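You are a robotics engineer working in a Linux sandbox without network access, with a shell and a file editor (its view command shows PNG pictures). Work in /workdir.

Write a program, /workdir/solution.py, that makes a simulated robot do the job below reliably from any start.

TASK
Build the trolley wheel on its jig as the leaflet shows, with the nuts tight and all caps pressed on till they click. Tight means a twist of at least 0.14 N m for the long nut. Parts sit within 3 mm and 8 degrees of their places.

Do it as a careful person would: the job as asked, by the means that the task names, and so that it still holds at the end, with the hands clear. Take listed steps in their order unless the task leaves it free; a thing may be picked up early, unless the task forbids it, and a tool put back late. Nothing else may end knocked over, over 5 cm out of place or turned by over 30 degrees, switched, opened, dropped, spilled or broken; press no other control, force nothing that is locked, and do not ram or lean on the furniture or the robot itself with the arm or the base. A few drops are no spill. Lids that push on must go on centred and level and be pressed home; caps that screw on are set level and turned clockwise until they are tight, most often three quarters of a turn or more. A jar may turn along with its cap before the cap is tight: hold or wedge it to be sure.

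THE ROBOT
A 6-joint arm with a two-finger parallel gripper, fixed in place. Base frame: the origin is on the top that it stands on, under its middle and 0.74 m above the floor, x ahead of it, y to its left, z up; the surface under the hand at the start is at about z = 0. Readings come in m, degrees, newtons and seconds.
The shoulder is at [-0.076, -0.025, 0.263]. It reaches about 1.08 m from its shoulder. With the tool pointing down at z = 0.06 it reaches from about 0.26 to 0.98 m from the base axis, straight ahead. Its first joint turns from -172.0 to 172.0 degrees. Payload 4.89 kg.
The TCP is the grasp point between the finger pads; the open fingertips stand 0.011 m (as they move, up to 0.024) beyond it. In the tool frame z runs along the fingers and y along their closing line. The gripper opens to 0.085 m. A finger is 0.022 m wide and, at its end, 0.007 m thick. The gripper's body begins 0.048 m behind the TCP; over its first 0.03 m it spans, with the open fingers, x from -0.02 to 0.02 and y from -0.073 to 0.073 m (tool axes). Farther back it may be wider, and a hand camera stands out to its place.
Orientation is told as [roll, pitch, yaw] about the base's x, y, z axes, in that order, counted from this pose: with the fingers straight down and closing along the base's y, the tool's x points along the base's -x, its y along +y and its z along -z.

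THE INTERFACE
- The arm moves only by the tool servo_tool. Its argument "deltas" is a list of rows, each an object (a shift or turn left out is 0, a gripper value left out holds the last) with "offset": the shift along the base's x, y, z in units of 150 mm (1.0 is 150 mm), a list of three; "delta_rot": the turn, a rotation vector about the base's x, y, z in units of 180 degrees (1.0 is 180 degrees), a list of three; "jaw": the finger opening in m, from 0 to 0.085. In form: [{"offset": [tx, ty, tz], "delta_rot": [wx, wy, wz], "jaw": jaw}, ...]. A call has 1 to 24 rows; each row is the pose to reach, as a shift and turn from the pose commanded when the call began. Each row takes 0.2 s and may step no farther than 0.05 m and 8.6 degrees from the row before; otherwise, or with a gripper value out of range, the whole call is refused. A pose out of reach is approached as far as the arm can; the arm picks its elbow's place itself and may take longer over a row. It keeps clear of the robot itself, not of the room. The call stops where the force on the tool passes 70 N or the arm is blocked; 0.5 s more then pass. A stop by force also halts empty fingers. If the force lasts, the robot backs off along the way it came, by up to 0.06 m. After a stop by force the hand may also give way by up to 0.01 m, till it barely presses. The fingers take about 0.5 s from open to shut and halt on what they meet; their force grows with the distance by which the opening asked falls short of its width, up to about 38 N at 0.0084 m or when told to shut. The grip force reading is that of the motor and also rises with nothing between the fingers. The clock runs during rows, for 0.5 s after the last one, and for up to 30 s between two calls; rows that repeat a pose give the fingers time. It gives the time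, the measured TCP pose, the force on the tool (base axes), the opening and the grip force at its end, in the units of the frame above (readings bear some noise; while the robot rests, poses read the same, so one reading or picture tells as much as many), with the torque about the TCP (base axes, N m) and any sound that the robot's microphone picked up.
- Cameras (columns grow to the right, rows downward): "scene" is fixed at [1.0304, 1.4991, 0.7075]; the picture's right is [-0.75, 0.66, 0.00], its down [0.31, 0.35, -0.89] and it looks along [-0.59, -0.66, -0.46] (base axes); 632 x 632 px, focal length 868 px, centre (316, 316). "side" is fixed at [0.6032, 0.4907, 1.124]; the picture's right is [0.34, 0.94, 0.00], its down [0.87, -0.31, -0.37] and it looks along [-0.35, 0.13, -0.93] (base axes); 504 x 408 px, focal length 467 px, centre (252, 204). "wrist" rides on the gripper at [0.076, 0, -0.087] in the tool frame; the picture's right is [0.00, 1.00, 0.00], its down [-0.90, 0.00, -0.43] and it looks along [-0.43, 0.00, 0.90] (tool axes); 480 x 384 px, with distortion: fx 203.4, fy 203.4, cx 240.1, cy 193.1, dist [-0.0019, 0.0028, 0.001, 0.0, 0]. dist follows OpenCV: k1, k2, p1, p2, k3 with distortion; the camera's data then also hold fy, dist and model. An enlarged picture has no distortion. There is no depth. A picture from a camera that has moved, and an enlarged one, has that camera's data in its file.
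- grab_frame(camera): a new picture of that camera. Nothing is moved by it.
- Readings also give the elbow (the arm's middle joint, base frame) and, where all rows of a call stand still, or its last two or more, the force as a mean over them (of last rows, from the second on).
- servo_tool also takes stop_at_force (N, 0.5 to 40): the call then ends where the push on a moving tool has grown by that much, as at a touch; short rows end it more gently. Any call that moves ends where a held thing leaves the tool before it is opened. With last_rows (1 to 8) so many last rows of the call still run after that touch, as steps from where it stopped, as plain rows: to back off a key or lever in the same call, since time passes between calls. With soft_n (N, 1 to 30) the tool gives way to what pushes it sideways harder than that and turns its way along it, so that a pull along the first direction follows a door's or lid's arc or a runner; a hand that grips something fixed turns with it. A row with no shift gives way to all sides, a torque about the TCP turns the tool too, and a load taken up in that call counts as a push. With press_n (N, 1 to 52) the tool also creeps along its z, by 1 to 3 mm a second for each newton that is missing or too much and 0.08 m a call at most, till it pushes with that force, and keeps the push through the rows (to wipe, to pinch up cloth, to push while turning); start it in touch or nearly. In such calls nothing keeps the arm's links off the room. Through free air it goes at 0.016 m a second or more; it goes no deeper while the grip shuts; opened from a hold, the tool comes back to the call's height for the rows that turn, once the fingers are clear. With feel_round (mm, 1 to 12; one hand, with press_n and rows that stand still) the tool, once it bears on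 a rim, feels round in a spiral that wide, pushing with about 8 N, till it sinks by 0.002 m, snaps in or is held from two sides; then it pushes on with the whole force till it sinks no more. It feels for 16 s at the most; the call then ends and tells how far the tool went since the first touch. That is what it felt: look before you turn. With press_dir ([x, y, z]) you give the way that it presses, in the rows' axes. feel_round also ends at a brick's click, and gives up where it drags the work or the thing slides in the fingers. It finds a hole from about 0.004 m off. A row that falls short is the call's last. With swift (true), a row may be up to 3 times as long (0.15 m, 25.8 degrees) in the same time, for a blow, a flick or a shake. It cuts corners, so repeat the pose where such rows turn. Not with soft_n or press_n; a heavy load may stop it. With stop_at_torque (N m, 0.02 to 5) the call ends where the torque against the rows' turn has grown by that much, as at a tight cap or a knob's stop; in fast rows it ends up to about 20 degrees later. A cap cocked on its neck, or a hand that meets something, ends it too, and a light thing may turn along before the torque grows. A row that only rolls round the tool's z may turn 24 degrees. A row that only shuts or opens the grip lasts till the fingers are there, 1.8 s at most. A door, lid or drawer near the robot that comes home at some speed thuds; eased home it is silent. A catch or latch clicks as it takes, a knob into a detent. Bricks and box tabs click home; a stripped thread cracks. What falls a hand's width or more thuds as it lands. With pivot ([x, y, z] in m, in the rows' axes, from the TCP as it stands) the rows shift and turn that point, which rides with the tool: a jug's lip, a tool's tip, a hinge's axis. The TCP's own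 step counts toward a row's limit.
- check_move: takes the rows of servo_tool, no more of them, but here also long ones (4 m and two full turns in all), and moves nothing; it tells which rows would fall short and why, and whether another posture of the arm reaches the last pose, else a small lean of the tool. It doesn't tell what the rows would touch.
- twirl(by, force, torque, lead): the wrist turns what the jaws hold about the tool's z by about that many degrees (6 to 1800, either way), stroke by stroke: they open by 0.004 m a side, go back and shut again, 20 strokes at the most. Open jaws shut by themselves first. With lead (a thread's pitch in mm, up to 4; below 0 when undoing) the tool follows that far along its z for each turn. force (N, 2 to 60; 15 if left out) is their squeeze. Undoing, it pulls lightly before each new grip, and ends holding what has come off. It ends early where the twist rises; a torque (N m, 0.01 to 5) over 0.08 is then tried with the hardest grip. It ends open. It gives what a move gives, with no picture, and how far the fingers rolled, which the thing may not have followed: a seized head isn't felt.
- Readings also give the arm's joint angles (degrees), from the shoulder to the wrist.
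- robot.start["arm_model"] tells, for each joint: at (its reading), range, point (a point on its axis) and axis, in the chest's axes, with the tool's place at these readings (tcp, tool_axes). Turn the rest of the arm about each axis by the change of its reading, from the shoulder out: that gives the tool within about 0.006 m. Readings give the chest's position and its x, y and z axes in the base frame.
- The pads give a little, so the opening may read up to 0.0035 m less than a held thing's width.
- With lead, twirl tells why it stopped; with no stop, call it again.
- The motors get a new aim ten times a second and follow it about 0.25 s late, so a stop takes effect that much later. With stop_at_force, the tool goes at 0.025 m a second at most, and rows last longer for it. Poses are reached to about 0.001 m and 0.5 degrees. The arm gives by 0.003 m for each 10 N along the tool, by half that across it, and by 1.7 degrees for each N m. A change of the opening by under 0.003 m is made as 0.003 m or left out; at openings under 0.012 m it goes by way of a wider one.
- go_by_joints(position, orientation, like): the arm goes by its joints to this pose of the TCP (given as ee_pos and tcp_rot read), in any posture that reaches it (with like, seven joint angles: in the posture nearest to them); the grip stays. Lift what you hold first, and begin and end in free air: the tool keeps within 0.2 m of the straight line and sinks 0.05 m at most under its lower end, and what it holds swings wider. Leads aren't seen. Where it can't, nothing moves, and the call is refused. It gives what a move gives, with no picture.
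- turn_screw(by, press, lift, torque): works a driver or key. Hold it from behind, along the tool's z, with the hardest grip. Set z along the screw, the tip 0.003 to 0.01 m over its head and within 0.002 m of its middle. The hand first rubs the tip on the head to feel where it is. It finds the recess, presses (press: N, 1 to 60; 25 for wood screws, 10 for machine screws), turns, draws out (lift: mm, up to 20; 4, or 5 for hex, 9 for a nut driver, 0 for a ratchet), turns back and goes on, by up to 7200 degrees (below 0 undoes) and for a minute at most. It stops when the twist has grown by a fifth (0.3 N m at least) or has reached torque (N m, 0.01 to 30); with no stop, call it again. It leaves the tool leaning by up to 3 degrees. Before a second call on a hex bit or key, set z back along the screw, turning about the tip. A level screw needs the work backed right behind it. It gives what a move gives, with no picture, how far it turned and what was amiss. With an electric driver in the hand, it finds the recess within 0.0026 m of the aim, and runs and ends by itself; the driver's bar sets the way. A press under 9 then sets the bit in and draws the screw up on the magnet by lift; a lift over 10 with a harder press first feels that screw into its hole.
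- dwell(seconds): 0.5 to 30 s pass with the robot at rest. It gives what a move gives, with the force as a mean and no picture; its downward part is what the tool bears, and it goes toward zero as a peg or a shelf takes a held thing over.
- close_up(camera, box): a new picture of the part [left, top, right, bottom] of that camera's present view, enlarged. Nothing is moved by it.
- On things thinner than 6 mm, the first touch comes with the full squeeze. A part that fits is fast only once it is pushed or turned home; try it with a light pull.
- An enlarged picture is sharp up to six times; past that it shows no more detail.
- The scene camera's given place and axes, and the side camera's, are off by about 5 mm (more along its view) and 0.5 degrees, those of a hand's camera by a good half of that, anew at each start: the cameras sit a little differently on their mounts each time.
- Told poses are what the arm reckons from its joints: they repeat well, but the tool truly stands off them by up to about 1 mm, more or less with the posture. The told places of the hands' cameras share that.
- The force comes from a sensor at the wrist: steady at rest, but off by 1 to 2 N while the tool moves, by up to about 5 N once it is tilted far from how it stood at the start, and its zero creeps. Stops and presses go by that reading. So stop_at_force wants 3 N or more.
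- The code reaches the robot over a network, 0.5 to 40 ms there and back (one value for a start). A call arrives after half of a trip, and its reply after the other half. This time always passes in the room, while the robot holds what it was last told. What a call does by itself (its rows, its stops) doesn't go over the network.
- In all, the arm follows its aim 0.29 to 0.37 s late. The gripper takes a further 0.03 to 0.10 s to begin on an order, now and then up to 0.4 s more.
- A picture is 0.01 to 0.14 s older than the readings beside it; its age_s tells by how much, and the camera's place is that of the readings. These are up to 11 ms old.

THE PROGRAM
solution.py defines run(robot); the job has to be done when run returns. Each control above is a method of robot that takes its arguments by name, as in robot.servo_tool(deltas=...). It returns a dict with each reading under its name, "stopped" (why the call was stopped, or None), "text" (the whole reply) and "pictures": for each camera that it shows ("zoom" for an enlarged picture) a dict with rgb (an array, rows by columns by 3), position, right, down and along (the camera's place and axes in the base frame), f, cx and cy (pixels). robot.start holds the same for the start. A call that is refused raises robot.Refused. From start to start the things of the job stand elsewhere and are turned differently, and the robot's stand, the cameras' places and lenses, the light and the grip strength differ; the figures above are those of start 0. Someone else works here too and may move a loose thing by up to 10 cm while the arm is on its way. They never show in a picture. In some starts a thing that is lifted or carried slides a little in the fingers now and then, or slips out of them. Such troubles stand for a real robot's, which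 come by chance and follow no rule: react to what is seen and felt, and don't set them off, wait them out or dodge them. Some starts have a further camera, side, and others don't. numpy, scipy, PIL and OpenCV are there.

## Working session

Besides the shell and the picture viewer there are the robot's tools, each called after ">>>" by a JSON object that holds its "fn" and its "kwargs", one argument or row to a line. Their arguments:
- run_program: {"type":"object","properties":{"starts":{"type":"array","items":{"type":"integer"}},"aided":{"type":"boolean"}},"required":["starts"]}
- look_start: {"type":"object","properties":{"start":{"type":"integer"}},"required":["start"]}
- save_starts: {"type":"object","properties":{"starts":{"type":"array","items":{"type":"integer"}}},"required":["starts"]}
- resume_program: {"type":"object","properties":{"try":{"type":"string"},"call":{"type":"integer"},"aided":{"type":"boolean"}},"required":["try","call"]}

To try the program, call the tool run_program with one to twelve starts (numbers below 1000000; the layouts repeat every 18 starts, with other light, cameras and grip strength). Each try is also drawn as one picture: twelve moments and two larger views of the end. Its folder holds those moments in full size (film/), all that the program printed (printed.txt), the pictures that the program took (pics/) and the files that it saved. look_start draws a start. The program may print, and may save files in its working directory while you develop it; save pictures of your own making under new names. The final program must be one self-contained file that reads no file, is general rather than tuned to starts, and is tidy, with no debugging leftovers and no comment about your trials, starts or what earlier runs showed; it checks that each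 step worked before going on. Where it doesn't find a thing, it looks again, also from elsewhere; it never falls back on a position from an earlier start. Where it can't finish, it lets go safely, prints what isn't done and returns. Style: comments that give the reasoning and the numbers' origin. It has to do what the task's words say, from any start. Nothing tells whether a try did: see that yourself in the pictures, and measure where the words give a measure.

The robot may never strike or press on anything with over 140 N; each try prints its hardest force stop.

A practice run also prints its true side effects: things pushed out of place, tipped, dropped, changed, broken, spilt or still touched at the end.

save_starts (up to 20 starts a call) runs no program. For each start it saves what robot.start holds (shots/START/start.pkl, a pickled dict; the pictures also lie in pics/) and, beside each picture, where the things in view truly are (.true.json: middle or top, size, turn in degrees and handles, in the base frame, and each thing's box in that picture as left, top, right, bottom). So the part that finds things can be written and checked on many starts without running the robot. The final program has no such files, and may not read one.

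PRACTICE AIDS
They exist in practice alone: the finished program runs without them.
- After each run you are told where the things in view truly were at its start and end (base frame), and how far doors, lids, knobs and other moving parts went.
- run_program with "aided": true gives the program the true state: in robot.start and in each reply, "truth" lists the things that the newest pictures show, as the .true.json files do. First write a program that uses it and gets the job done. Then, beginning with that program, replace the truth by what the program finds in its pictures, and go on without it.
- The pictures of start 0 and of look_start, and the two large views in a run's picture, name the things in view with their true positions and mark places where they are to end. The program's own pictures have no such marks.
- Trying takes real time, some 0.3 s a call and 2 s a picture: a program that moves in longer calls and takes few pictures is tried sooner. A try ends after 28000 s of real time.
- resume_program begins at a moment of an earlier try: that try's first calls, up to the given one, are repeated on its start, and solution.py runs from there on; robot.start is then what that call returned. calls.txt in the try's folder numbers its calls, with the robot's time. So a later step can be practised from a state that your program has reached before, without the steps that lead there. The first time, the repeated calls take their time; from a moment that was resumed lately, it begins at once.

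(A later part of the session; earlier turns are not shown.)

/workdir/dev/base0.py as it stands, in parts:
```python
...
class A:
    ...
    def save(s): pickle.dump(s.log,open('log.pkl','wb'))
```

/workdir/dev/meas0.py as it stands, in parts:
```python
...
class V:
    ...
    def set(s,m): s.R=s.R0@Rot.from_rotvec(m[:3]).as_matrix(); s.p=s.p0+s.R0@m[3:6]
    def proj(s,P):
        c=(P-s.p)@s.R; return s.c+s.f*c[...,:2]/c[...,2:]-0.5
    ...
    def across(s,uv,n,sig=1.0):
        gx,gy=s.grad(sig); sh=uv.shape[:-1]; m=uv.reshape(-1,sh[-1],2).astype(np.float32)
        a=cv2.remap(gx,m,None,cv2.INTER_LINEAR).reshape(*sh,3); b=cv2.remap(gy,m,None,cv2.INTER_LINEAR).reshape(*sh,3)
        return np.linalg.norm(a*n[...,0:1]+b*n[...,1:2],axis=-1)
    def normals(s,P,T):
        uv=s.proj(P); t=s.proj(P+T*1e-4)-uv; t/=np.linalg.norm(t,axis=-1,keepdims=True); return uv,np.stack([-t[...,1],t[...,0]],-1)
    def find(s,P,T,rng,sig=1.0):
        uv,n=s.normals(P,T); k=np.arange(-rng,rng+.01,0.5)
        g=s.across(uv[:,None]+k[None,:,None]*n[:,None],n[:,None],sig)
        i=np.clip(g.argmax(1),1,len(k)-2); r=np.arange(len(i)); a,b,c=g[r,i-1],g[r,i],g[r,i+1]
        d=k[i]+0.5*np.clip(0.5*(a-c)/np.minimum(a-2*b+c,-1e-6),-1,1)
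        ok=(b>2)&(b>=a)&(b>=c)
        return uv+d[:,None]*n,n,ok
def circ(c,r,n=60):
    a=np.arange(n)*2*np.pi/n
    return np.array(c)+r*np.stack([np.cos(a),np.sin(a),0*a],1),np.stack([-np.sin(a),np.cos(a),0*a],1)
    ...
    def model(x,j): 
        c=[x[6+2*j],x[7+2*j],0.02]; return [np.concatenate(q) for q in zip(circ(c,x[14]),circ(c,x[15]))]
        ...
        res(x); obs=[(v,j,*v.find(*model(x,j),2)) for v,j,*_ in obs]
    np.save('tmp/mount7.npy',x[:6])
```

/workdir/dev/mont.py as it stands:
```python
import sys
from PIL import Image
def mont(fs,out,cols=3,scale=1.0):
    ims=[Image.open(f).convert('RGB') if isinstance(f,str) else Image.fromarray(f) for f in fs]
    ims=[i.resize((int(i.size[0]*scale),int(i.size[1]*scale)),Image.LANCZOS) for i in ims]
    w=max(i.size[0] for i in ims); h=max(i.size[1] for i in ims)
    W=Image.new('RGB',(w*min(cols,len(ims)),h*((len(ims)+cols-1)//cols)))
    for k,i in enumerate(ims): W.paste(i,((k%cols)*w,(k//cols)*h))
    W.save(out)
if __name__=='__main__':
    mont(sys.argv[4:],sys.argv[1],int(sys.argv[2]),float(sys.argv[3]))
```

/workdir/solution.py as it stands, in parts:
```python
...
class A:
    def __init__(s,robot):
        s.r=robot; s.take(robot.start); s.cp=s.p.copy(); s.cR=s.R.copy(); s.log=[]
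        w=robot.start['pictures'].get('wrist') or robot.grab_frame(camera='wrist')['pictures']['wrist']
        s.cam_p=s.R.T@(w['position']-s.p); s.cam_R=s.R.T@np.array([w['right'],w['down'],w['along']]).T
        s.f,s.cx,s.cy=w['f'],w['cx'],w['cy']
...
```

```bash
cd /workdir; cat > dev/meas2.py <<'EOF'
from meas0 import *
m=np.load('tmp/mount7.npy')
def fitcirc(tag,build,x0,rngs=(6,3,2)):
    vs=[V(l['pic']) for l in L if l['tag']==tag]
    for v in vs: v.set(m)
    x=np.array(x0,float)
    for rng in rngs:
        obs=[v.find(*build(x),rng) for v in vs]
        def res(x):
            P=build(x)[0]
            return np.concatenate([(((v.proj(P)-e)*n).sum(1))[ok] for v,(e,n,ok) in zip(vs,obs)])
        r=least_squares(res,x,loss='cauchy',f_scale=0.5,x_scale=1e-3); x=r.x
    print(tag,np.round(x*1000,2),np.median(abs(r.fun)))
    return x,vs
def cat(l): return [np.concatenate(q) for q in zip(*l)]
def four(x): return cat([circ([x[0]+x[3]*np.cos(x[2]+k*np.pi/2),x[1]+x[3]*np.sin(x[2]+k*np.pi/2),x[4]],x[5],24) for k in range(4)])
def scan(tag,c,rs,zs,r):
    vs=[V(l['pic']) for l in L if l['tag']==tag]
    for v in vs: v.set(m)
    best=[]
    for a in np.radians(np.arange(0,90,1.)):
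        for R in rs:
            for z in zs:
                P,T=four([c[0],c[1],a,R,z,r]); s=0
                for v in vs[:3]:
                    uv,n=v.normals(P,T); g=v.across(uv[None],n[None],1.5); s+=(g/(g+6)).mean()
                best.append((s,a,R,z))
    b=max(best); return [c[0],c[1],b[1],b[2],b[3],r]
x=scan('hub',[0.0968,0.6065],np.arange(0.04,0.048,0.001),[0.0615],0.003); x,_=fitcirc('hub',four,x); print(np.degrees(x[2]))
x=scan('dome',[0.1278,0.9155],np.arange(0.04,0.048,0.001),[0.0185],0.0048); x,_=fitcirc('dome',four,x); print(np.degrees(x[2]))
x=scan('dish',[0.336,0.9332],np.arange(0.04,0.048,0.001),[0.0035],0.0048); x,_=fitcirc('dish',four,x); print(np.degrees(x[2]))
def blocks(x):
    z,a,b,c,d,e=x[3:9]; poly=np.array([[a,-b],[c,-d],[e,0],[c,d],[a,b]]); out=[]
    for k in range(4):
        R=Rot.from_euler('z',x[2]+k*np.pi/2).as_matrix()
        for i in range(5):
            p,q=np.r_[poly[i],z],np.r_[poly[(i+1)%5],z]; t=np.linspace(.15,.85,8)[:,None]
            out.append(((p+(q-p)*t)@R.T+[x[0],x[1],0],np.tile((q-p)/np.linalg.norm(q-p),(8,1))@R.T))
    return cat(out)
vs=[V(l['pic']) for l in L if l['tag']=='jig']
for v in vs: v.set(m)
def rect(v,c,z,half,res):
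    k=np.arange(-half,half,res); X,Y=np.meshgrid(c[0]+k,c[1]-k); uv=v.proj(np.stack([X,Y,0*X+z],-1)).astype(np.float32)
    return cv2.remap(v.rgb,uv,None,cv2.INTER_LINEAR)
zs=np.arange(0.03,0.07,0.001)
def yel(im): im=im.astype(float); return (im[...,1]-im[...,2])>110
sc=[np.mean([yel(rect(v,[.2,.5],z,.07,.0005)) for v in vs],0) for z in zs]
z=zs[np.argmax([(s>0.8).sum() for s in sc])]; print('z',z)
from mont import mont
mont([np.median([rect(v,[.2,.5],z,.07,.00025) for v in vs],0).astype(np.uint8)],'tmp/a.png')
EOF
time python3 dev/meas2.py
```

```text
hub [ 96.73 606.51 569.71  43.99  61.73   2.99] 0.32565874257990646
32.642215025740576
dome [127.59 915.59 974.93  44.11  18.3    4.73] 0.21712456862742802
55.85956054757653
dish [ 335.92  933.47 1231.38   43.98    3.39    4.77] 0.3878326417275284
70.55282917301192
z 0.05500000000000002
real	0m2.553s
user	0m2.473s
sys	0m0.255s
```

View /workdir/tmp/a.png

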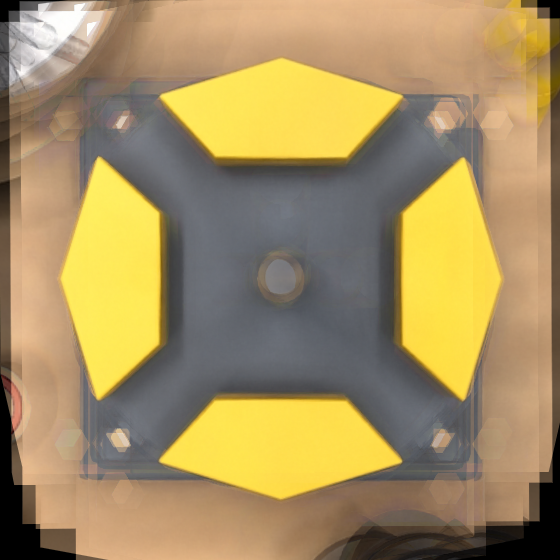

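```bash
mkdir -p /workdir/src; cd /workdir; cat > src/10_head.py <<'EOF'
"""Build the trolley wheel on its jig."""
import numpy as np
import cv2
from scipy.optimize import least_squares
from scipy.spatial.transform import Rotation

MM = 1e-3
DEG = np.pi / 180
X, Y, Z = np.eye(3)


# ---------------------------------------------------------------- poses (4 x 4 matrices)

def shift(x=0.0, y=0.0, z=0.0):
    pose = np.eye(4)
    pose[:3, 3] = x, y, z
    return pose


def turn(rotvec):
    pose = np.eye(4)
    pose[:3, :3] = Rotation.from_rotvec(rotvec).as_matrix()
    return pose


def spin(degrees):
    return turn(Z * degrees * DEG)


def apply(pose, points):
    return np.asarray(points) @ pose[:3, :3].T + pose[:3, 3]


def inverse(pose):
    return np.linalg.inv(pose)


def rotvec_of(pose):
    return Rotation.from_matrix(pose[:3, :3]).as_rotvec()


def nudged(pose, step):
    """The pose shifted by step[:3] and turned about its own origin by step[3:], in base axes."""
    return shift(*(pose[:3, 3] + step[:3])) @ turn(step[3:]) @ shift(*-pose[:3, 3]) @ pose


def wrap(angle, period=360.0):
    return (angle + period / 2) % period - period / 2


def bearing_of(vector):
    return np.arctan2(vector[1], vector[0]) / DEG


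def yaw_of(pose):
    return bearing_of(pose[:3, 1]) - 90


def tilt_of(pose):
    return np.arccos(np.clip(pose[2, 2], -1, 1)) / DEG


def apart(a, b):
    """Level distance between two poses."""
    return np.linalg.norm(a[:2, 3] - b[:2, 3])


TOOL_DOWN = np.diag([-1.0, 1.0, -1.0, 1.0])


def tool_pose(point, yaw, lean=0.0):
    """The fingers point down and, with a lean above 0, ahead: away from the camera's side."""
    return shift(*point) @ spin(yaw) @ turn(-Y * lean * DEG) @ TOOL_DOWN


EOF
cat > src/20_shapes.py <<'EOF'
# ---------------------------------------------------------------- the parts' shapes

class Shape:
    """A part as the edges that a camera sees of it and as solids that hide edges.

    Sizes are given in mm. The origin is the middle of the foot and z is the part's axis.
    """
    CELL = 0.1  # mm, the grid on which a solid's section is drawn

    def __init__(self, name, radius, height, symmetry=0):
        self.name, self.radius, self.height = name, radius * MM, height * MM
        self.symmetry = symmetry  # degrees after which it looks the same; 0 if it is round
        self.points, self.tangents = np.zeros((0, 3)), np.zeros((0, 3))
        self.flanks, self.solids = np.zeros((0, 6)), []

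    def _edge(self, points, tangents):
        self.points = np.vstack([self.points, points * MM])
        self.tangents = np.vstack([self.tangents, tangents])

    def _section(self, polygon):
        low = polygon.min(0) - 2 * self.CELL
        cells = np.round((polygon - low) / self.CELL).astype(np.int32)
        grid = cv2.fillPoly(np.zeros(cells.max(0)[::-1] + 3, np.uint8), [cells], 1)
        grid = cv2.erode(grid, np.ones((3, 3), np.uint8)) > 0

        def contains(a, b):
            col = np.clip((a / MM - low[0]) / self.CELL + 0.5, 0, grid.shape[1] - 1).astype(int)
            row = np.clip((b / MM - low[1]) / self.CELL + 0.5, 0, grid.shape[0] - 1).astype(int)
            return grid[row, col]
        return contains

    def rings(self, circles, at=((0, 0),)):
        """Sharp circular edges, each as (radius, height)."""
        for x, y in at:
            for radius, z in circles:
                angle = np.linspace(0, 2 * np.pi, int(np.clip(16 * radius ** 0.5, 24, 96)), False)
                cos, sin = np.cos(angle), np.sin(angle)
                self._edge(np.c_[x + radius * cos, y + radius * sin, z + 0 * cos], np.c_[-sin, cos, 0 * cos])
        return self

    def lathe(self, profile, at=((0, 0),), outline=()):
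        """A turned solid from its (radius, height) profile; outline lists stretches of that
        profile, bottom to top, whose silhouette counts as an edge."""
        contains = self._section(np.array(profile, float))
        for x, y in at:
            self.solids.append(lambda p, x=x * MM, y=y * MM:
                               contains(np.hypot(p[..., 0] - x, p[..., 1] - y), p[..., 2]))
            for (r0, z0), (r1, z1) in zip(outline, outline[1:]):
                length = np.hypot(r1 - r0, z1 - z0)
                count = int(np.clip(length, 1, 10))
                for t in (np.arange(count) + 0.5) / count:
                    place = np.array([x, y, r0 + t * (r1 - r0), z0 + t * (z1 - z0)]) * MM
                    self.flanks = np.vstack([self.flanks, [*place, (z1 - z0) / length, (r0 - r1) / length]])
        return self

    def line(self, a, b, count):
        a, b = np.array(a, float), np.array(b, float)
        along = np.linspace(0.12, 0.88, count)[:, None]
        self._edge(a + along * (b - a), np.tile((b - a) / np.linalg.norm(b - a), (count, 1)))
        return self

    def prism(self, polygon, bottom, top, levels, uprights=0):
        polygon = np.array(polygon, float)
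        contains = self._section(polygon)
        self.solids.append(lambda p: contains(p[..., 0], p[..., 1])
                           & (p[..., 2] > (bottom + 0.1) * MM) & (p[..., 2] < (top - 0.1) * MM))
        for a, b in zip(polygon, np.roll(polygon, 1, 0)):
            for z in levels:
                self.line([*a, z], [*b, z], 8)
            if uprights:
                self.line([*a, bottom], [*a, top], uprights)
        return self

    def contains(self, points):
        return np.any([solid(points) for solid in self.solids], axis=0)

    def edges(self, eye):
        """Edge points and their directions for an eye at this place in the part's own frame."""
        x, y, radius, z, out, up = self.flanks.T
        # A silhouette is where the surface's normal is square to the line of sight.
        with np.errstate(divide="ignore", invalid="ignore"):
            cosine = (out * radius - up * (eye[2] - z)) / (out * np.hypot(eye[0] - x, eye[1] - y))
        points, tangents = [self.points], [self.tangents]
        seen = np.abs(cosine) < 1
        for side in (1, -1):
            angle = np.arctan2(eye[1] - y, eye[0] - x) + side * np.arccos(np.clip(cosine, -1, 1))
            point = np.c_[x + radius * np.cos(angle), y + radius * np.sin(angle), z][seen]
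            tangent = np.cross(np.c_[out * np.cos(angle), out * np.sin(angle), up][seen], point - eye)
            points.append(point)
            tangents.append(tangent / np.linalg.norm(tangent, axis=1, keepdims=True))
        return np.vstack(points), np.vstack(tangents)


def circle_of(radius, count, start=0.0):
    angles = (start + np.arange(count) * 360 / count) * DEG
    return radius * np.c_[np.cos(angles), np.sin(angles)]


def tube(inner, outer, height, chamfer):
    return [(inner + chamfer, 0), (outer - chamfer, 0), (outer, chamfer), (outer, height - chamfer),
            (outer - chamfer, height), (inner + chamfer, height), (inner, height - chamfer), (inner, chamfer)]


# All sizes were measured by fitting circles and lines to calibrated close-ups of the parts.
STUDS = circle_of(44, 4)

JIG = Shape("jig", 56, 93, 90)
for _quarter in range(4):  # the yellow blocks; the slots between them lie along x and y
    _block = [(30, -16.3, 0), (45.7, -30.2, 0), (55, 0, 0), (45.7, 30.2, 0), (30, 16.3, 0)]
    JIG.prism(apply(spin(45 + 90 * _quarter), _block)[:, :2], 44, 54.5, [54.5])
JIG.lathe([(0, 44), (6, 44), (6, 90.5), (4.4, 93), (0, 93)]).rings([(4.4, 93)])

HUB = Shape("hub", 56, 61, 90)
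HUB.lathe([(6.2, 6), (20, 6), (20, 11), (56, 11), (56, 17), (55.4, 17.6), (20, 17.6), (20, 38.8), (18.8, 40),
           (15.4, 40), (14.2, 38.8), (14.2, 6.5), (6.2, 6.5)])
HUB.rings([(55.4, 17.6), (18.8, 40), (15.4, 40)])
HUB.lathe([(0, 17), (4, 17), (4, 59.5), (3, 61), (0, 61)], STUDS, [(4, 30), (4, 59)]).rings([(3, 61)], STUDS)

BEARING = Shape("bearing", 14, 8).lathe(tube(6.1, 14, 8, 0.6))
BEARING.rings([(13.4, 8), (12.3, 8), (11.6, 7.1), (8.4, 7.1), (7.7, 8), (6.8, 8)])

SPACER = Shape("spacer", 9.5, 18).lathe(tube(6.3, 9.5, 18, 0.7), outline=[(9.5, 1), (9.5, 17)])
SPACER.rings([(8.8, 18), (7, 18), (9.5, 17.3), (9.5, 0.7)])

WASHER = Shape("washer", 11, 3).lathe(tube(4.5, 11, 3, 0.7)).rings([(10.3, 3), (5.2, 3)])

DISH = Shape("upper rim half", 75, 18, 90)
DISH.lathe([(20.4, 0), (64.4, 0), (67, 2.8), (67, 15), (75, 15), (75, 18), (63, 18), (63, 3), (20.4, 3)])
DISH.rings([(20.4, 3), (63, 18), (75, 18)]).rings([(4.75, 3)], STUDS)

DOME = Shape("lower rim half", 75, 18, 90)
DOME.lathe([(20.4, 18), (64.4, 18), (67, 15.2), (67, 3), (75, 3), (75, 0), (63, 0), (63, 15), (20.4, 15)])
DOME.rings([(20.4, 18), (64.4, 18), (75, 3)]).rings([(4.75, 18)], STUDS)

_TREAD = [(102.4, 5.5), (108.4, 13.5), (111, 25), (108.4, 36.5), (102.4, 44.5)]
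TYRE = Shape("tyre", 111, 50)
TYRE.lathe([(68, 12), (70, 10), (77, 10), (79.2, 6), (89, 0), *_TREAD, (89, 50), (79.2, 44), (77, 40), (70, 40),
            (68, 38)]).rings([(68, 12), (68, 38), (108.4, 36.5), (102.4, 44.5), (79.2, 44)])

NUT = Shape("nut", 9.8, 24, 60).prism(circle_of(17 / 3 ** 0.5, 6), 0, 24, [0, 24], 12).rings([(4.3, 24), (4.3, 0)])

_CAP_SIDE = [(8.5, 0.5), (8.5, 11.5), (8.2, 13), (7.4, 14.5), (6.2, 15.7), (4.5, 16.5), (2, 17)]
STUD_CAP = Shape("stud cap", 8.5, 17).lathe([(0, 0), (8, 0), *_CAP_SIDE, (0, 17)], outline=_CAP_SIDE)
STUD_CAP.rings([(8.5, 0.5)])

HUB_CAP = Shape("hub cap", 23, 20).lathe([(0, 0), (23, 0), (23, 17), (21, 19), (0, 20)], outline=[(23, 0), (23, 17)])
HUB_CAP.rings([(23, 0), (23, 17), (21, 19)])


EOF
cat > src/30_view.py <<'EOF'
# ---------------------------------------------------------------- fitting shapes to pictures

def fingertip_reach(opening):
    """How far the fingertips stand beyond the TCP: they swing on 57 mm links from 11 mm when
    open to 24 mm when shut."""
    return np.sqrt(0.05715 ** 2 - (opening / 2 - 0.0057) ** 2) - 0.0328


def in_fingers(points, opening):
    """Which points (tool frame) lie in the pads, their thicker backs or the linkage behind."""
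    x, out = np.abs(points[..., 0]), np.abs(points[..., 1]) - opening / 2
    back = fingertip_reach(opening) - points[..., 2]
    finger = (x < 0.012) & (out > -0.0005) & (back > -0.001) & (out < np.where(back > 0.005, 0.016, 0.009))
    return finger | ((x < 0.02) & (back > 0.037) & (out < 0.04))


class View:
    """One picture of the hand camera, with the hand's state when it was taken."""

    def __init__(self, picture, tool, opening, mount):
        self.rgb, self.tool, self.opening = picture["rgb"], tool, opening
        self.f, self.centre = picture["f"], np.array([picture["cx"], picture["cy"]]) - 0.5
        axes = np.c_[picture["right"], picture["down"], picture["along"]]
        self.told = shift(*picture["position"]) @ turn(Rotation.from_matrix(axes).as_rotvec())
        self.remount(mount)
        self._slopes = {}

    def remount(self, mount):
        self.pose = self.told @ nudged(np.eye(4), mount)
        self.eye = self.pose[:3, 3]

    def project(self, points):
        local = (points - self.eye) @ self.pose[:3, :3]
        return self.centre + self.f * local[..., :2] / np.maximum(local[..., 2:], 1e-3)

    def on_level(self, pixels, z):
        pixels = np.asarray(pixels, float)
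        rays = np.concatenate([(pixels - self.centre) / self.f, np.ones_like(pixels[..., :1])], -1)
        rays = rays @ self.pose[:3, :3].T
        return self.eye + rays * (z - self.eye[2]) / rays[..., 2:]

    def pixel_size(self, point):
        return np.linalg.norm(point - self.eye) / self.f

    def shows(self, points, margin=4):
        pixels = self.project(points)
        return np.all((pixels > margin) & (pixels < np.array(self.rgb.shape[1::-1]) - margin), axis=-1)

    def slope(self, pixels, normals, blur):
        """The colour's change across an edge at these pixels, in units of the picture's grain."""
        if blur not in self._slopes:
            image = cv2.GaussianBlur(np.sqrt(self.rgb + np.float32(20)), (0, 0), blur)
            slopes = cv2.Sobel(image, -1, 1, 0), cv2.Sobel(image, -1, 0, 1)
            grain = np.median(np.linalg.norm(slopes[0][::3, ::3], axis=-1)) + 0.1 / blur
            self._slopes[blur] = [slope / grain for slope in slopes]
        dx, dy = (cv2.remap(slope, pixels.astype(np.float32), None, cv2.INTER_LINEAR) for slope in self._slopes[blur])
        normals = normals.astype(np.float32)
        across = dx * normals[..., :1] + dy * normals[..., 1:]
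        along = dx * normals[..., 1:] - dy * normals[..., :1]
        # An edge that runs another way doesn't count.
        return np.maximum(np.sqrt((across ** 2).sum(-1)) - np.sqrt((along ** 2).sum(-1)), 0)

    def visible_edges(self, shape, pose, others=()):
        """The shape's unhidden edge points (own frame), with their pixels and normals there."""
        points, tangents = shape.edges(apply(inverse(pose), self.eye))
        world = apply(pose, points)
        sight = self.eye - world
        sight /= np.linalg.norm(sight, axis=1, keepdims=True)
        rays = world[:, None] + sight[:, None] * np.geomspace(0.0006, 0.09, 36)[:, None]
        hidden = in_fingers(apply(inverse(self.tool), rays), self.opening)
        for other, place in ((shape, pose), *others):
            hidden |= other.contains(apply(inverse(place), rays))
        keep = self.shows(world) & ~hidden.any(1)
        pixels = self.project(world[keep])
        run = self.project(apply(pose, points + tangents * 1e-5)[keep]) - pixels
        run /= np.linalg.norm(run, axis=1, keepdims=True) + 1e-12
        return points[keep], pixels, run[:, ::-1] * [-1, 1]

    def nearest_edges(self, pixels, normals, reach):
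        """How far along each normal the picture's edge lies, and how sure that edge is (0 to 1)."""
        steps = np.arange(-reach - 0.5, reach + 0.6, 0.5)
        slope = self.slope(pixels[:, None] + steps[:, None] * normals[:, None], normals[:, None], 1.0)
        peak = (slope[:, 1:-1] >= slope[:, :-2]) & (slope[:, 1:-1] > slope[:, 2:])
        sure = peak * np.clip((slope[:, 1:-1] - 1.5) / (slope[:, 1:-1] + 2), 0, 1)
        best = np.argmax(sure * np.exp(-0.5 * (steps[1:-1] / reach) ** 2), axis=1)
        rows = np.arange(len(best))
        before, at, after = (slope[rows, best + k] for k in range(3))
        vertex = np.clip(0.5 * (before - after) / np.minimum(before - 2 * at + after, -1e-6), -0.5, 0.5)
        return steps[best + 1] + 0.5 * vertex, sure[rows, best]


def search(view, shape, guesses, span, ways=(X, Y), others=(), count=3):
    """The poses whose edges lie best on the picture's, each guess being slid along two ways."""
    pixel = view.pixel_size(guesses[0][:3, 3])
    stride = max(1.5 * pixel, span / 14)
    blur = float(np.clip(np.round(stride / pixel) / 2 + 0.5, 1, 4))
    line = np.arange(-np.ceil(span / stride), np.ceil(span / stride) + 1) * stride
    slides = np.stack(np.meshgrid(line, line), -1).reshape(-1, 2) @ np.array(ways)
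    found = []
    for guess in guesses:
        points, _, normals = view.visible_edges(shape, guess, others)
        if len(points) < 20:
            continue
        every = len(points) // 200 + 1
        slope = view.slope(view.project(apply(guess, points[::every]) + slides[:, None]), normals[::every], blur)
        score = (slope / (slope + 4)).mean(1).reshape(len(line), -1)
        tops = np.flatnonzero(score >= cv2.dilate(score, np.ones((3, 3), np.uint8)))
        found += [(score.flat[k], shift(*slides[k]) @ guess) for k in tops]
    return [pose for _, pose in sorted(found, key=lambda item: -item[0])[:count]]


def refine(views, shape, pose, freedom, others=(), prior=None):
    """Pull the shape's edges onto the pictures' edges.

    Each row of freedom is a way that the pose may change (shift, turn; base axes), as long as
    it may plausibly differ from the prior. Gives the pose and the share of edges that match.
    """
    prior = pose if prior is None else prior
    freedom = np.array(freedom, float)
    match = 0.0
    for reach in (5, 4, 3, 2, 2, 1.5):
        slopes, gaps, weights, agree = [], [], [], []
        for view in views:
            points, pixels, normals = view.visible_edges(shape, pose, others)
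            if len(points) < 20:
                continue
            gap, sure = view.nearest_edges(pixels, normals, reach)
            moved = [view.project(apply(nudged(pose, way * 1e-3), points)) - pixels for way in freedom]
            slopes.append(np.stack([(move * normals).sum(1) * 1e3 for move in moved], 1))
            gaps.append(gap)
            # Neighbouring edge points share their errors, so ten of them count as one.
            weights.append(0.1 * sure / (1 + (gap / (0.35 * reach)) ** 2) / 0.5 ** 2)
            agree.append(np.minimum(2 * sure, 1) * (np.abs(gap) < 1.2))
        if not gaps:
            return pose, 0.0
        slope, gap, weight = np.vstack(slopes), np.concatenate(gaps), np.concatenate(weights)
        match = np.concatenate(agree).mean()
        offset = np.r_[pose[:3, 3] - prior[:3, 3], rotvec_of(pose @ inverse(prior))]
        strayed = np.linalg.lstsq(freedom.T, offset, rcond=None)[0]
        step = np.linalg.solve(slope.T @ (slope * weight[:, None]) + np.eye(len(freedom)),
                               slope.T @ (gap * weight) - strayed)
        pose = nudged(pose, step @ freedom)
    return pose, match


def ways(shifts=(), turns=()):
    return [np.r_[way, 0, 0, 0] for way in shifts] + [np.r_[0, 0, 0, way] for way in turns]


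def best_fit(views, shape, starts, freedom, others=()):
    fits = [refine(views, shape, start, freedom, others) for start in starts]
    return max(fits, key=lambda fit: fit[1], default=(None, 0.0))


EOF
cat > src/40_arm.py <<'EOF'
# ---------------------------------------------------------------- the arm

class Trouble(Exception):
    """A step didn't work."""


class Arm:
    """Straight moves, the grip and the hand camera, in terms of poses."""
    OPEN = 0.085

    def __init__(self, robot):
        self.robot = robot
        self.model = {key: np.array(value, float) for key, value in robot.start["arm_model"].items()}
        self.chest = np.array(robot.start["chest position"], float)
        self.mount = np.zeros(6)  # how the camera truly sits, against its told place
        self.sounds = []
        self._read(robot.start)
        picture = robot.grab_frame(camera="wrist")["pictures"]["wrist"]
        self.lens = View(picture, self.pose, self.opening, self.mount)
        self.camera = inverse(self.pose) @ self.lens.told

    def _read(self, reply):
        self.reply = reply
        attitude = turn(Rotation.from_euler("xyz", reply["tcp_rot"], degrees=True).as_rotvec())
        self.pose = shift(*reply["ee_pos"]) @ attitude @ TOOL_DOWN
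        self.opening = reply["grip_width"]
        self.force = np.array(reply.get("mean force", reply["wrist_force"]), float)
        self.joints = np.array(reply["joint angles"], float)
        return reply

    def call(self, control, **arguments):
        try:
            return self._read(getattr(self.robot, control)(**arguments))
        except self.robot.Refused as refusal:
            raise Trouble(f"the robot refused {control}: {refusal}") from refusal

    def arm_bearing(self, point):
        """The first joint's angle with the tool upright over this point: the wrist stands
        0.1335 m to the side of the arm's plane."""
        arm = point[:2] - self.model["point"][0, :2]
        return bearing_of(arm) - np.arcsin(min(1, 0.1335 / np.linalg.norm(arm))) / DEG

    def wrist_roll(self, pose):
        """The tool's yaw against the arm's plane; the last joint allows 170 degrees each way."""
        return wrap(yaw_of(pose) - self.arm_bearing(pose[:3, 3]))

    def rows_to(self, target, stride=0.04):
        """The steps (shift, turn) from here to the target, rolling the way that the wrist can."""
        start = self.pose
        roll = self.wrist_roll(target) - self.wrist_roll(start)
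        roll += self.arm_bearing(target[:3, 3]) - self.arm_bearing(start[:3, 3])
        rest = rotvec_of(spin(-roll) @ target @ inverse(start))
        way = target[:3, 3] - start[:3, 3]
        count = int(np.ceil(max(np.linalg.norm(way) / stride, (abs(roll) + np.linalg.norm(rest) / DEG) / 7.4, 1)))
        return [{"offset": list(way * t / 0.15), "delta_rot": list(rotvec_of(spin(roll * t) @ turn(rest * t)) / np.pi)}
                for t in np.arange(1, count + 1) / count]

    def move(self, target, jaw=None, stride=0.04, **options):
        """Go straight to the target. Gives why the robot stopped early, or None."""
        for _ in range(8):
            rows = self.rows_to(target, stride)
            grip = {} if jaw is None else {"jaw": float(np.clip(jaw, 0, self.OPEN))}
            stopped = self.call("servo_tool", deltas=[{**row, **grip} for row in rows[:24]], **options)["stopped"]
            if stopped or len(rows) <= 24:
                return stopped
        return "the arm fell short"

    def error(self, target):
        return (np.linalg.norm(target[:3, 3] - self.pose[:3, 3]),
                np.linalg.norm(rotvec_of(target @ inverse(self.pose))) / DEG)

    def go(self, target, jaw=None, stride=0.04, exact=False):
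        """A move through free air that has to arrive; an exact one is trimmed to 0.2 mm."""
        stopped = self.move(target, jaw, stride)
        if stopped or self.error(target)[0] > 0.02:
            raise Trouble(f"the arm didn't get to {np.round(target[:3, 3], 3)}: {stopped or 'out of reach'}")
        for _ in range(3):
            off, askew = self.error(target)
            if off < (0.0002 if exact else 0.002) and askew < (0.2 if exact else 1.5):
                break
            self.move(target)

    def grip(self, opening):
        self.call("servo_tool", deltas=[{"jaw": float(np.clip(opening, 0, self.OPEN))}])
        return self.opening

    def look(self, point, radius):
        """A close-up that holds a ball of this radius about the point."""
        lens, (height, width) = self.lens, self.lens.rgb.shape[:2]
        local = apply(inverse(self.pose @ self.camera @ nudged(np.eye(4), self.mount)), point)
        middle = lens.centre + lens.f * local[:2] / local[2]
        half = np.clip(lens.f * radius * np.linalg.norm(local) / local[2] ** 2, height / 12, height / 2)
        half = np.array([half * width / height, half])
        middle = np.clip(middle, half, [width, height] - half)
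        reply = self.robot.close_up(camera="wrist", box=[float(v) for v in (*(middle - half), *(middle + half))])
        return View(reply["pictures"]["zoom"], self.pose, self.opening, self.mount)


EOF
cat > dev/exp3.py <<'EOF'
import pickle
def run(robot):
    a=Arm(robot); log=[]
    def rec(tag,P,r):
        v=a.look(np.array(P),r); log.append((tag,dict(rgb=v.rgb,f=v.f,cx=v.centre[0]+.5,cy=v.centre[1]+.5,position=v.told[:3,3],right=v.told[:3,0],down=v.told[:3,1],along=v.told[:3,2]),v.tool,v.opening))
    p=a.pose[:3,3].copy()
    a.go(tool_pose([p[0],p[1],0.38],0))
    a.go(tool_pose([0.22,0.5,0.38],0))
    for y in (0.3,0.45,0.6,0.75,0.87):
        a.go(tool_pose([0.23,y,0.27],90)); 
        rec('wide',[0.23,y,0],0.5)
        rec('survey',[0.23,y-0.04,0],0.2)
    for yaw,z,b,lean in ((90,0.14,0,0),(90,0.24,0.06,0),(180,0.14,0.05,0),(180,0.24,0,0),(0,0.14,0,0),(0,0.24,0.06,0),(-90,0.14,0.05,0),(-90,0.24,0,0),(90,0.15,0,20),(90,0.15,0.08,-20),(0,0.15,0,20)):
        a.go(tool_pose(np.array([0.2,0.5,z])+apply(spin(yaw),[b,0,0]),yaw,lean)); rec('jig',[0.2,0.5,0.06],0.065)
    a.go(tool_pose([0.32,0.74,0.12],90),jaw=0.0)
    for w in (0.0,0.02,0.05):
        a.grip(w); rec('pads',apply(a.pose,[0,0,0.01]),0.03 if w<0.03 else 0.04)
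    rec('rack',[0.295,0.653,0.02],0.09)
    pickle.dump(log,open('log.pkl','wb'))
EOF
cat src/*.py dev/exp3.py > solution.py; python3 -c "import solution"
```

```text
(no output)
```

>>> {"fn": "run_program", "kwargs": {
  "starts": [0,1,2,3,4,5,6,11,12,13,14,15]
}}

```text
start 0: the program ran to its end; ended at 58 s after 50 calls; force stops 0; side effects: none; picture: runs/006_start0/film.png
truly, at the start (base frame, m): 
truly, at the end (base frame, m):

start 1: the program ran to its end; ended at 52 s after 50 calls; force stops 0; side effects: none; picture: runs/006_start1/film.png
truly, at the start (base frame, m): 
truly, at the end (base frame, m):

start 2: the program crashed; ended at 8 s after 4 calls; force stops 1, the hardest at 87 N; side effects: none; picture: runs/006_start2/film.png
truly, at the start (base frame, m): 
truly, at the end (base frame, m): 
Traceback (most recent call last):
  File "solution.py", line 486, in run
    a.go(tool_pose([0.23,y,0.27],90));
    ~~~~^^^^^^^^^^^^^^^^^^^^^^^^^^^^^
  File "solution.py", line 454, in go
    raise Trouble(f"the arm didn't get to {np.round(target[:3, 3], 3)}: {stopped or 'out of reach'}")
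<run_path>.Trouble: the arm didn't get to [0.23 0.3  0.27]: stopped in row 8: the force on the tool passed its limit at 87 N (the readings are from after the stop); the commanded pose is now the measured one

start 3: the program ran to its end; ended at 54 s after 50 calls; force stops 0; side effects: none; picture: runs/006_start3/film.png
truly, at the start (base frame, m): 
truly, at the end (base frame, m):

start 4: the program ran to its end; ended at 52 s after 50 calls; force stops 0; side effects: none; picture: runs/006_start4/film.png
truly, at the start (base frame, m): 
truly, at the end (base frame, m):

start 5: the program ran to its end; ended at 55 s after 50 calls; force stops 0; side effects: none; picture: runs/006_start5/film.png
truly, at the start (base frame, m): 
truly, at the end (base frame, m):

start 6: the program ran to its end; ended at 53 s after 50 calls; force stops 0; side effects: none; picture: runs/006_start6/film.png
truly, at the start (base frame, m): 
truly, at the end (base frame, m):

start 11: the program ran to its end; ended at 56 s after 50 calls; force stops 0; side effects: none; picture: runs/006_start11/film.png
truly, at the start (base frame, m): 
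truly, at the end (base frame, m):

start 12: the program ran to its end; ended at 53 s after 50 calls; force stops 0; side effects: none; picture: runs/006_start12/film.png
truly, at the start (base frame, m): 
truly, at the end (base frame, m):

start 13: the program ran to its end; ended at 55 s after 50 calls; force stops 0; side effects: none; picture: runs/006_start13/film.png
truly, at the start (base frame, m): 
truly, at the end (base frame, m):

start 14: the program ran to its end; ended at 53 s after 50 calls; force stops 0; side effects: none; picture: runs/006_start14/film.png
truly, at the start (base frame, m): 
truly, at the end (base frame, m):

start 15: the program ran to its end; ended at 53 s after 50 calls; force stops 0; side effects: none; picture: runs/006_start15/film.png
truly, at the start (base frame, m): 
truly, at the end (base frame, m):
```

```bash
cd /workdir; cat runs/006_start2/calls.txt; cat runs/006_start2/printed.txt | head -20; ls runs/006_start2/film
```

```text
1 0.0 s grab_frame
2 1.1 s servo_tool
3 4.8 s servo_tool
4 7.6 s servo_tool
Traceback (most recent call last):
  File "solution.py", line 486, in run
    a.go(tool_pose([0.23,y,0.27],90));
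    ~~~~^^^^^^^^^^^^^^^^^^^^^^^^^^^^^
  File "solution.py", line 454, in go
    raise Trouble(f"the arm didn't get to {np.round(target[:3, 3], 3)}: {stopped or 'out of reach'}")
<run_path>.Trouble: the arm didn't get to [0.23 0.3  0.27]: stopped in row 8: the force on the tool passed its limit at 87 N (the readings are from after the stop); the commanded pose is now the measured one
00_0s.png
01_0s.png
02_0s.png
03_8s.png
04_8s.png
05_8s.png
06_8s.png
07_8s.png
08_8s.png
09_8s.png
10_8s.png
11_8s.png
```

View /workdir/runs/006_start2/film.png

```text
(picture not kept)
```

```bash
cd /workdir; cat > dev/rect0.py <<'EOF'
import pickle,numpy as np,cv2,sys
from mont import mont
out=[]
for i in range(18):
    s=pickle.load(open(f'shots/{i}/start.pkl','rb')); p=s['pictures']['scene']
    k=np.arange(-1.1,1.1,0.007); Xg,Yg=np.meshgrid(k,-k); P=np.stack([Xg,Yg,0*Xg],-1)-p['position']
    c=P@np.array([p['right'],p['down'],p['along']]).T
    uv=np.array([p['cx'],p['cy']])+p['f']*c[...,:2]/np.maximum(c[...,2:],1e-3)
    im=cv2.remap(p['rgb'],uv.astype(np.float32),None,cv2.INTER_LINEAR)
    f=lambda q:(int((q[0]+1.1)/0.007),int((1.1-q[1])/0.007))
    cv2.circle(im,f([0,0]),3,(0,255,0),-1); cv2.circle(im,f(s['ee_pos']),3,(0,0,255),-1); cv2.circle(im,f([0.2,0.5]),9,(0,255,255),1)
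    cv2.putText(im,str(i),(5,20),0,0.7,(255,255,0),2)
    print(i,np.round(s['arm_model']['point'][0],3),np.round(p['position'],2),p['f'],p.get('dist'),np.round(s['pictures']['side']['position'],2))
    out.append(im)
mont(out,'tmp/a.png',6)
EOF
python3 dev/rect0.py
```

```text
0 [0.06 0.   0.  ] [1.03 1.5  0.71] 868.2 None [0.6  0.49 1.12]
1 [0.06 0.   0.  ] [0.9  1.21 0.46] 676.6 None [0.65 0.46 1.1 ]
2 [0.06 0.   0.  ] [-0.2  -0.43  0.67] 581.4 None [ 0.52 -0.33  1.12]
3 [0.06 0.   0.  ] [0.54 1.16 0.8 ] 634.5 None [0.45 0.47 1.13]
4 [0.06 0.   0.  ] [ 0.78 -0.13  1.23] 868.2 None [0.46 0.56 1.15]
5 [0.06 0.   0.  ] [0.91 1.49 0.87] 851.1 None [0.12 0.59 1.17]
6 [0.06 0.   0.  ] [0.76 1.13 0.84] 674.7 None [0.49 0.62 1.16]
7 [0.06 0.   0.  ] [0.52 1.49 0.4 ] 709.6 None [0.55 0.55 1.13]
8 [0.06 0.   0.  ] [0.39 1.21 0.89] 634.3 None [0.42 0.66 1.15]
9 [0.06 0.   0.  ] [0.78 1.04 0.84] 664.4 None [0.61 0.43 1.08]
10 [0.06 0.   0.  ] [0.55 1.5  0.34] 687.2 None [0.56 0.68 1.15]
11 [0.06 0.   0.  ] [0.93 1.33 0.99] 868.2 None [0.41 0.33 1.08]
12 [0.06 0.   0.  ] [ 0.84 -0.05  0.54] 790.5 None [0.5  0.68 1.09]
13 [0.06 0.   0.  ] [ 0.42 -0.17  0.81] 714.2 None [0.44 0.65 1.16]
14 [0.06 0.   0.  ] [0.69 0.12 0.98] 683.5 None [0.62 0.45 1.49]
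15 [0.06 0.   0.  ] [-0.02  0.62  1.13] 756.2 None [0.68 0.04 0.78]
16 [0.06 0.   0.  ] [0.86 1.26 0.5 ] 717.1 None [0.45 0.65 1.14]
17 [0.06 0.   0.  ] [0.7  1.44 1.1 ] 867.2 None [0.53 0.3  1.09]
```

View /workdir/tmp/a.png

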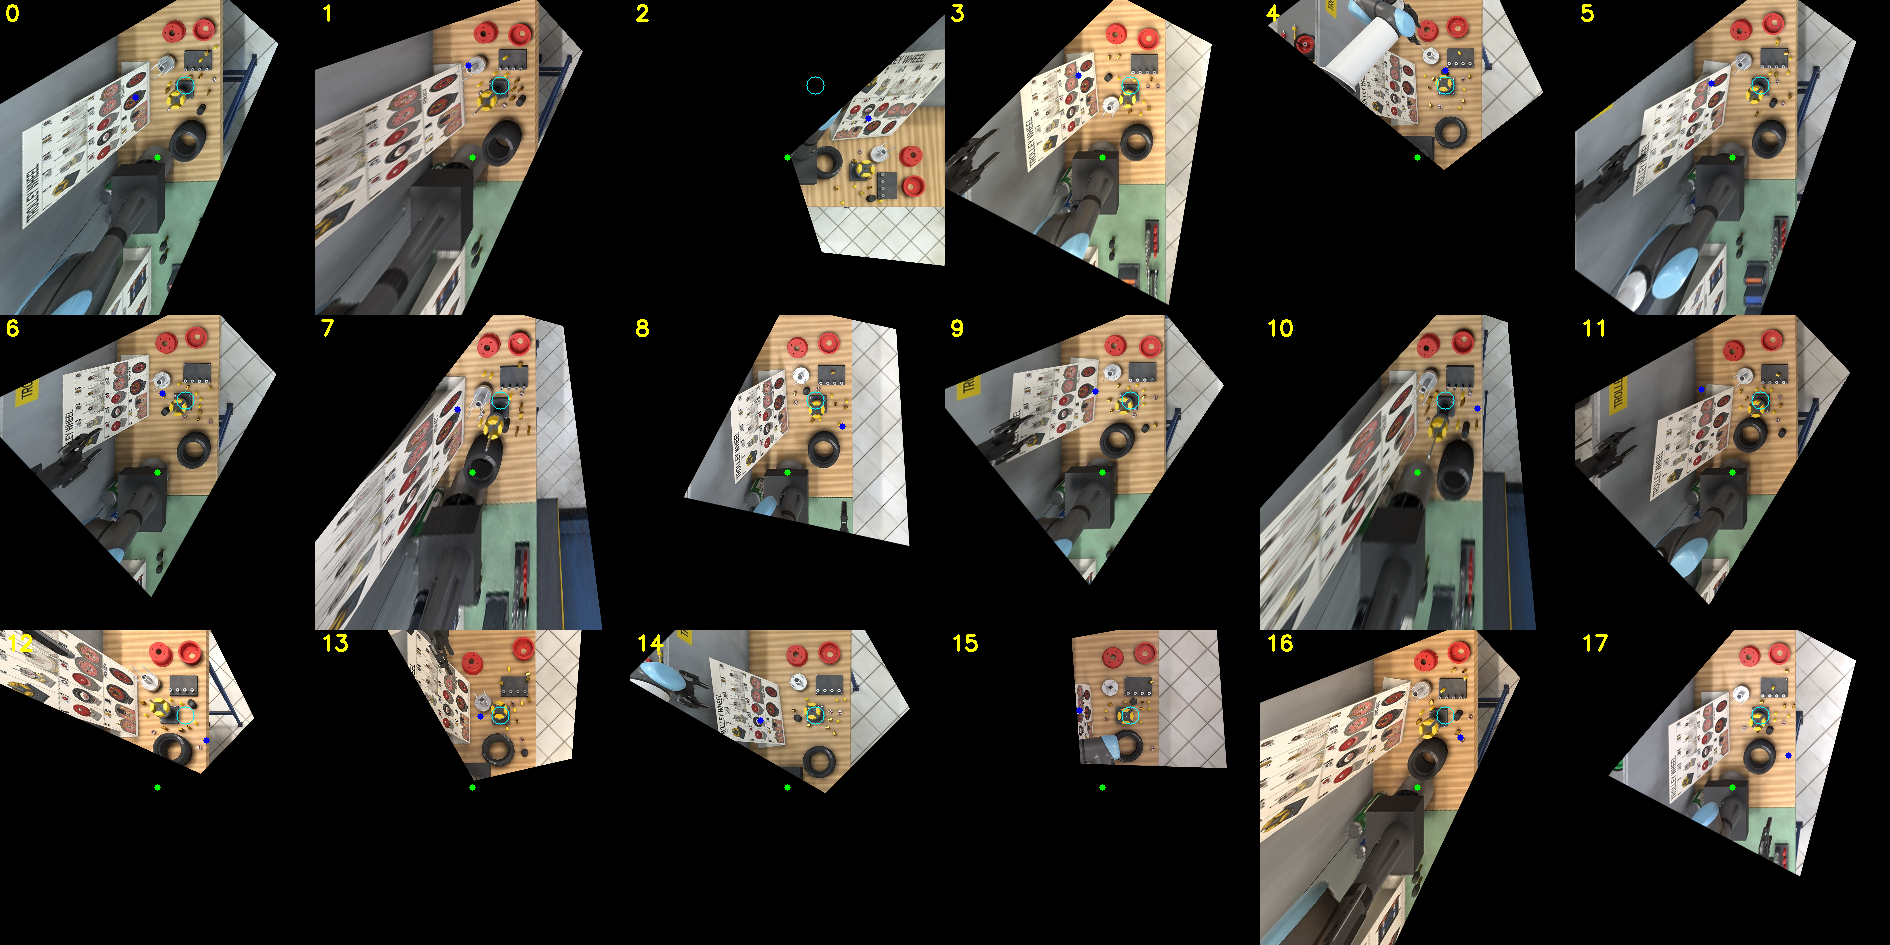

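```bash
cd /workdir; cat > dev/lib.py <<'EOF'
import glob,pickle,sys
_src=''.join(open(f).read() for f in sorted(glob.glob('/workdir/src/*.py')))
exec(compile(_src,'src','exec'))
from mont import mont
def overlay(view,shape,pose,others=(),scale=1,im=None,col=(0,255,0)):
    if im is None: im=cv2.resize(view.rgb,None,fx=scale,fy=scale,interpolation=cv2.INTER_CUBIC)
    if pose is None: return im
    _,px,_=view.visible_edges(shape,pose,others)
    for u,v in (px+.5)*scale-.5: cv2.circle(im,(int(round(u*16)),int(round(v*16))),10,col,-1,cv2.LINE_AA,4)
    return im
np.set_printoptions(suppress=True,linewidth=200,precision=3)
EOF
cat > dev/cal0.py <<'EOF'
from lib import *
def calibrate(views,pose,mount=np.zeros(6)):
    x=np.r_[mount,0,0,0]
    def put(x):
        for v in views: v.remount(x[:6])
        return nudged(pose,np.r_[x[6],x[7],0,0,0,x[8]])
    seen=[refine([v],JIG,search(v,JIG,[pose],0.012)[0],ways([X*.01,Y*.01,Z*.01],[Z*.03]))[0] for v in views]
    for it in range(3):
        obs=[]
        for v,p in zip(views,seen):
            pts,px,n=v.visible_edges(JIG,p); gap,sure=v.nearest_edges(px,n,2); obs.append((pts,px+gap[:,None]*n,n,sure))
        def res(x):
            p=put(x)
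            return np.concatenate([((v.project(apply(p,pts))-e)*n).sum(1)*s*v.pixel_size(p[:3,3])/MM for v,(pts,e,n,s) in zip(views,obs)])
        r=least_squares(res,x,loss='soft_l1',f_scale=0.15,x_scale=1e-3); x=r.x; p=put(x)
        fits=[refine([v],JIG,p,ways([X*.01,Y*.01],[Z*.03])) for v in views]; seen=[f[0] for f in fits]
    return x,p,fits
if __name__=='__main__':
  ims=[];ims2=[]
  for s in (0,1,3,4,5,6,11,13,14,15):
    L=pickle.load(open(f'runs/006_start{s}/log.pkl','rb'))
    views=[View(p,t,w,np.zeros(6)) for tag,p,t,w in L if tag=='jig']
    for sub in (views[:8],views):
        for v in views: v.remount(np.zeros(6))
        x,p,fits=calibrate(sub,shift(.2,.5,0)@spin(45))
        print(s,x[:3]*1e3,x[3:6]/DEG,p[:3,3]*1e3,round(yaw_of(p),2),'match',np.round([f[1] for f in fits],1).min())
    print('   dev',np.array([(f[0]-p)[:2,3]*1e3 for f in fits]).T.round(1).tolist())
    np.save(f'tmp/mount{s}.npy',x[:6])
    ims.append(overlay(views[0],JIG,p))
    ims2.append([l[1]['rgb'] for l in L if l[0]=='survey'][1])
  mont(ims[:4]+ims2+[l[1]['rgb'] for l in L if l[0]=='pads'][:2],'tmp/a.png',4)
EOF
time python3 dev/cal0.py
```

```text
0 [0.3   0.652 0.873] [-0.005  0.188  0.247] [199.99  499.848   0.   ] 44.87 match 0.8
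0 [0.323 0.583 0.779] [-0.031  0.184  0.241] [200.031 499.811   0.   ] 44.88 match 0.8
   dev [[-0.0, -0.1, 0.0, 0.0, 0.2, -0.0, -0.1, -0.2, 0.1, -0.0, 0.4], [0.4, -0.1, -0.0, -0.1, 0.1, -0.1, 0.3, -0.1, 0.1, -0.4, 0.1]]
1 [ 0.386  1.86  -0.736] [-0.027 -0.073  0.197] [199.449 499.921   0.   ] 45.06 match 0.8
1 [ 0.403  1.669 -0.766] [-0.071 -0.076  0.192] [199.493 499.899   0.   ] 45.07 match 0.8
   dev [[-0.1, -0.1, 0.0, -0.2, 0.0, 0.0, 0.0, -0.0, 0.1, -0.0, 0.8], [-0.0, 0.1, 0.0, -0.0, -0.1, -0.1, 0.0, 0.6, 0.3, -0.5, 0.0]]
3 [11.795  6.554  6.548] [ 3.129 -3.788  2.092] [199.432 505.708   0.   ] 42.04 match 0.0
3 [10.279  7.603  5.791] [ 3.022 -3.226  0.427] [198.533 507.125   0.   ] 43.33 match 0.0
   dev [[0.5, -0.1, 0.2, -1.0, -0.8, -0.5, 0.2, -0.1, -0.0, 0.2, -0.6], [0.1, -0.0, 0.0, -1.1, 0.1, 0.1, -0.2, 0.6, 0.0, 0.4, 0.1]]
4 [-0.907 -2.718 -1.335] [ 0.075 -0.221 -0.34 ] [200.616 500.732   0.   ] 44.97 match 0.9
4 [-0.95  -2.892 -1.357] [ 0.036 -0.208 -0.36 ] [200.62  500.712   0.   ] 45.0 match 0.9
   dev [[-0.0, 0.1, 0.0, -0.1, -0.0, 0.0, -0.0, 0.0, 0.0, -0.3, 0.5], [0.1, -0.0, -0.0, -0.0, -0.1, -0.0, 0.1, 0.1, 0.7, -0.7, -0.1]]
5 [1.408 1.664 3.072] [ 0.076  0.063 -0.076] [199.226 499.274   0.   ] 45.25 match 0.8
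5 [1.448 1.52  3.017] [ 0.039  0.052 -0.06 ] [199.26  499.248   0.   ] 45.22 match 0.8
   dev [[-0.1, -0.1, 0.2, -0.2, 0.2, -0.0, -0.2, -0.0, -0.1, 0.1, 0.3], [-0.1, -0.2, 0.0, 0.2, 0.2, 0.1, -0.0, -0.0, 0.2, -0.3, -0.1]]
6 [ 1.097 -2.236 -2.887] [-0.101  0.202  0.011] [200.145 500.116   0.   ] 44.94 match 0.8
6 [ 1.024 -2.36  -2.906] [-0.13   0.219 -0.   ] [200.167 500.105   0.   ] 44.95 match 0.8
   dev [[-0.1, 0.1, -0.0, 0.0, 0.1, -0.1, -0.0, -0.0, 0.1, -0.1, 0.4], [-0.0, -0.1, 0.1, -0.0, -0.0, 0.1, 0.1, -0.0, 0.4, -0.4, 0.1]]
11 [ 1.295 -1.278  7.648] [-0.014 -0.319 -0.412] [200.442 500.321   0.   ] 45.03 match 0.9
11 [ 1.125 -1.323  7.688] [-0.024 -0.281 -0.42 ] [200.417 500.289   0.   ] 45.04 match 0.8
   dev [[0.1, -0.1, 0.1, 0.4, -0.1, 0.2, -0.2, -0.0, -0.4, -0.2, 0.2], [0.4, 0.2, -0.0, -0.2, -0.1, -0.1, 0.0, 0.2, 0.4, -0.6, -0.1]]
13 [0.053 0.011 1.23 ] [-0.004 -0.117  0.222] [200.182 500.095   0.   ] 44.96 match 0.7
13 [-0.002 -0.305  1.14 ] [-0.076 -0.104  0.209] [200.185 500.081   0.   ] 44.99 match 0.7
   dev [[-0.1, -0.0, 0.2, 0.1, 0.0, -0.1, 0.1, -0.0, -0.1, -0.1, 0.4], [0.0, 0.0, 0.1, -0.0, -0.1, -0.0, 0.2, -0.1, 0.5, -0.3, -0.0]]
14 [ 2.62  -2.136 -1.505] [ 0.182  0.084 -0.158] [199.578 500.382   0.   ] 45.12 match 0.9
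14 [ 2.589 -2.256 -1.501] [ 0.156  0.09  -0.157] [199.587 500.348   0.   ] 45.13 match 0.9
   dev [[-0.0, 0.2, 0.1, 0.2, 0.2, -0.0, -0.3, -0.2, -0.0, -0.1, 0.3], [-0.1, 0.1, -0.1, -0.1, 0.0, 0.3, 0.0, 0.1, 0.5, -0.5, -0.1]]
15 [  1.592 -12.494  -2.48 ] [-0.834 -0.904  4.791] [198.053 498.664   0.   ] 38.63 match 0.0
15 [ 0.401 -9.675 -0.668] [-0.46  -0.598  5.173] [197.275 497.585   0.   ] 39.25 match 0.0
   dev [[0.5, 0.0, -0.8, -1.0, -0.6, -0.3, 0.2, 0.2, 0.2, 0.2, 0.8], [0.5, 0.0, 0.2, 0.1, -0.3, 0.9, -0.4, 0.1, 1.6, -0.3, 0.6]]
real	0m13.478s
user	0m20.504s
sys	0m0.192s
```

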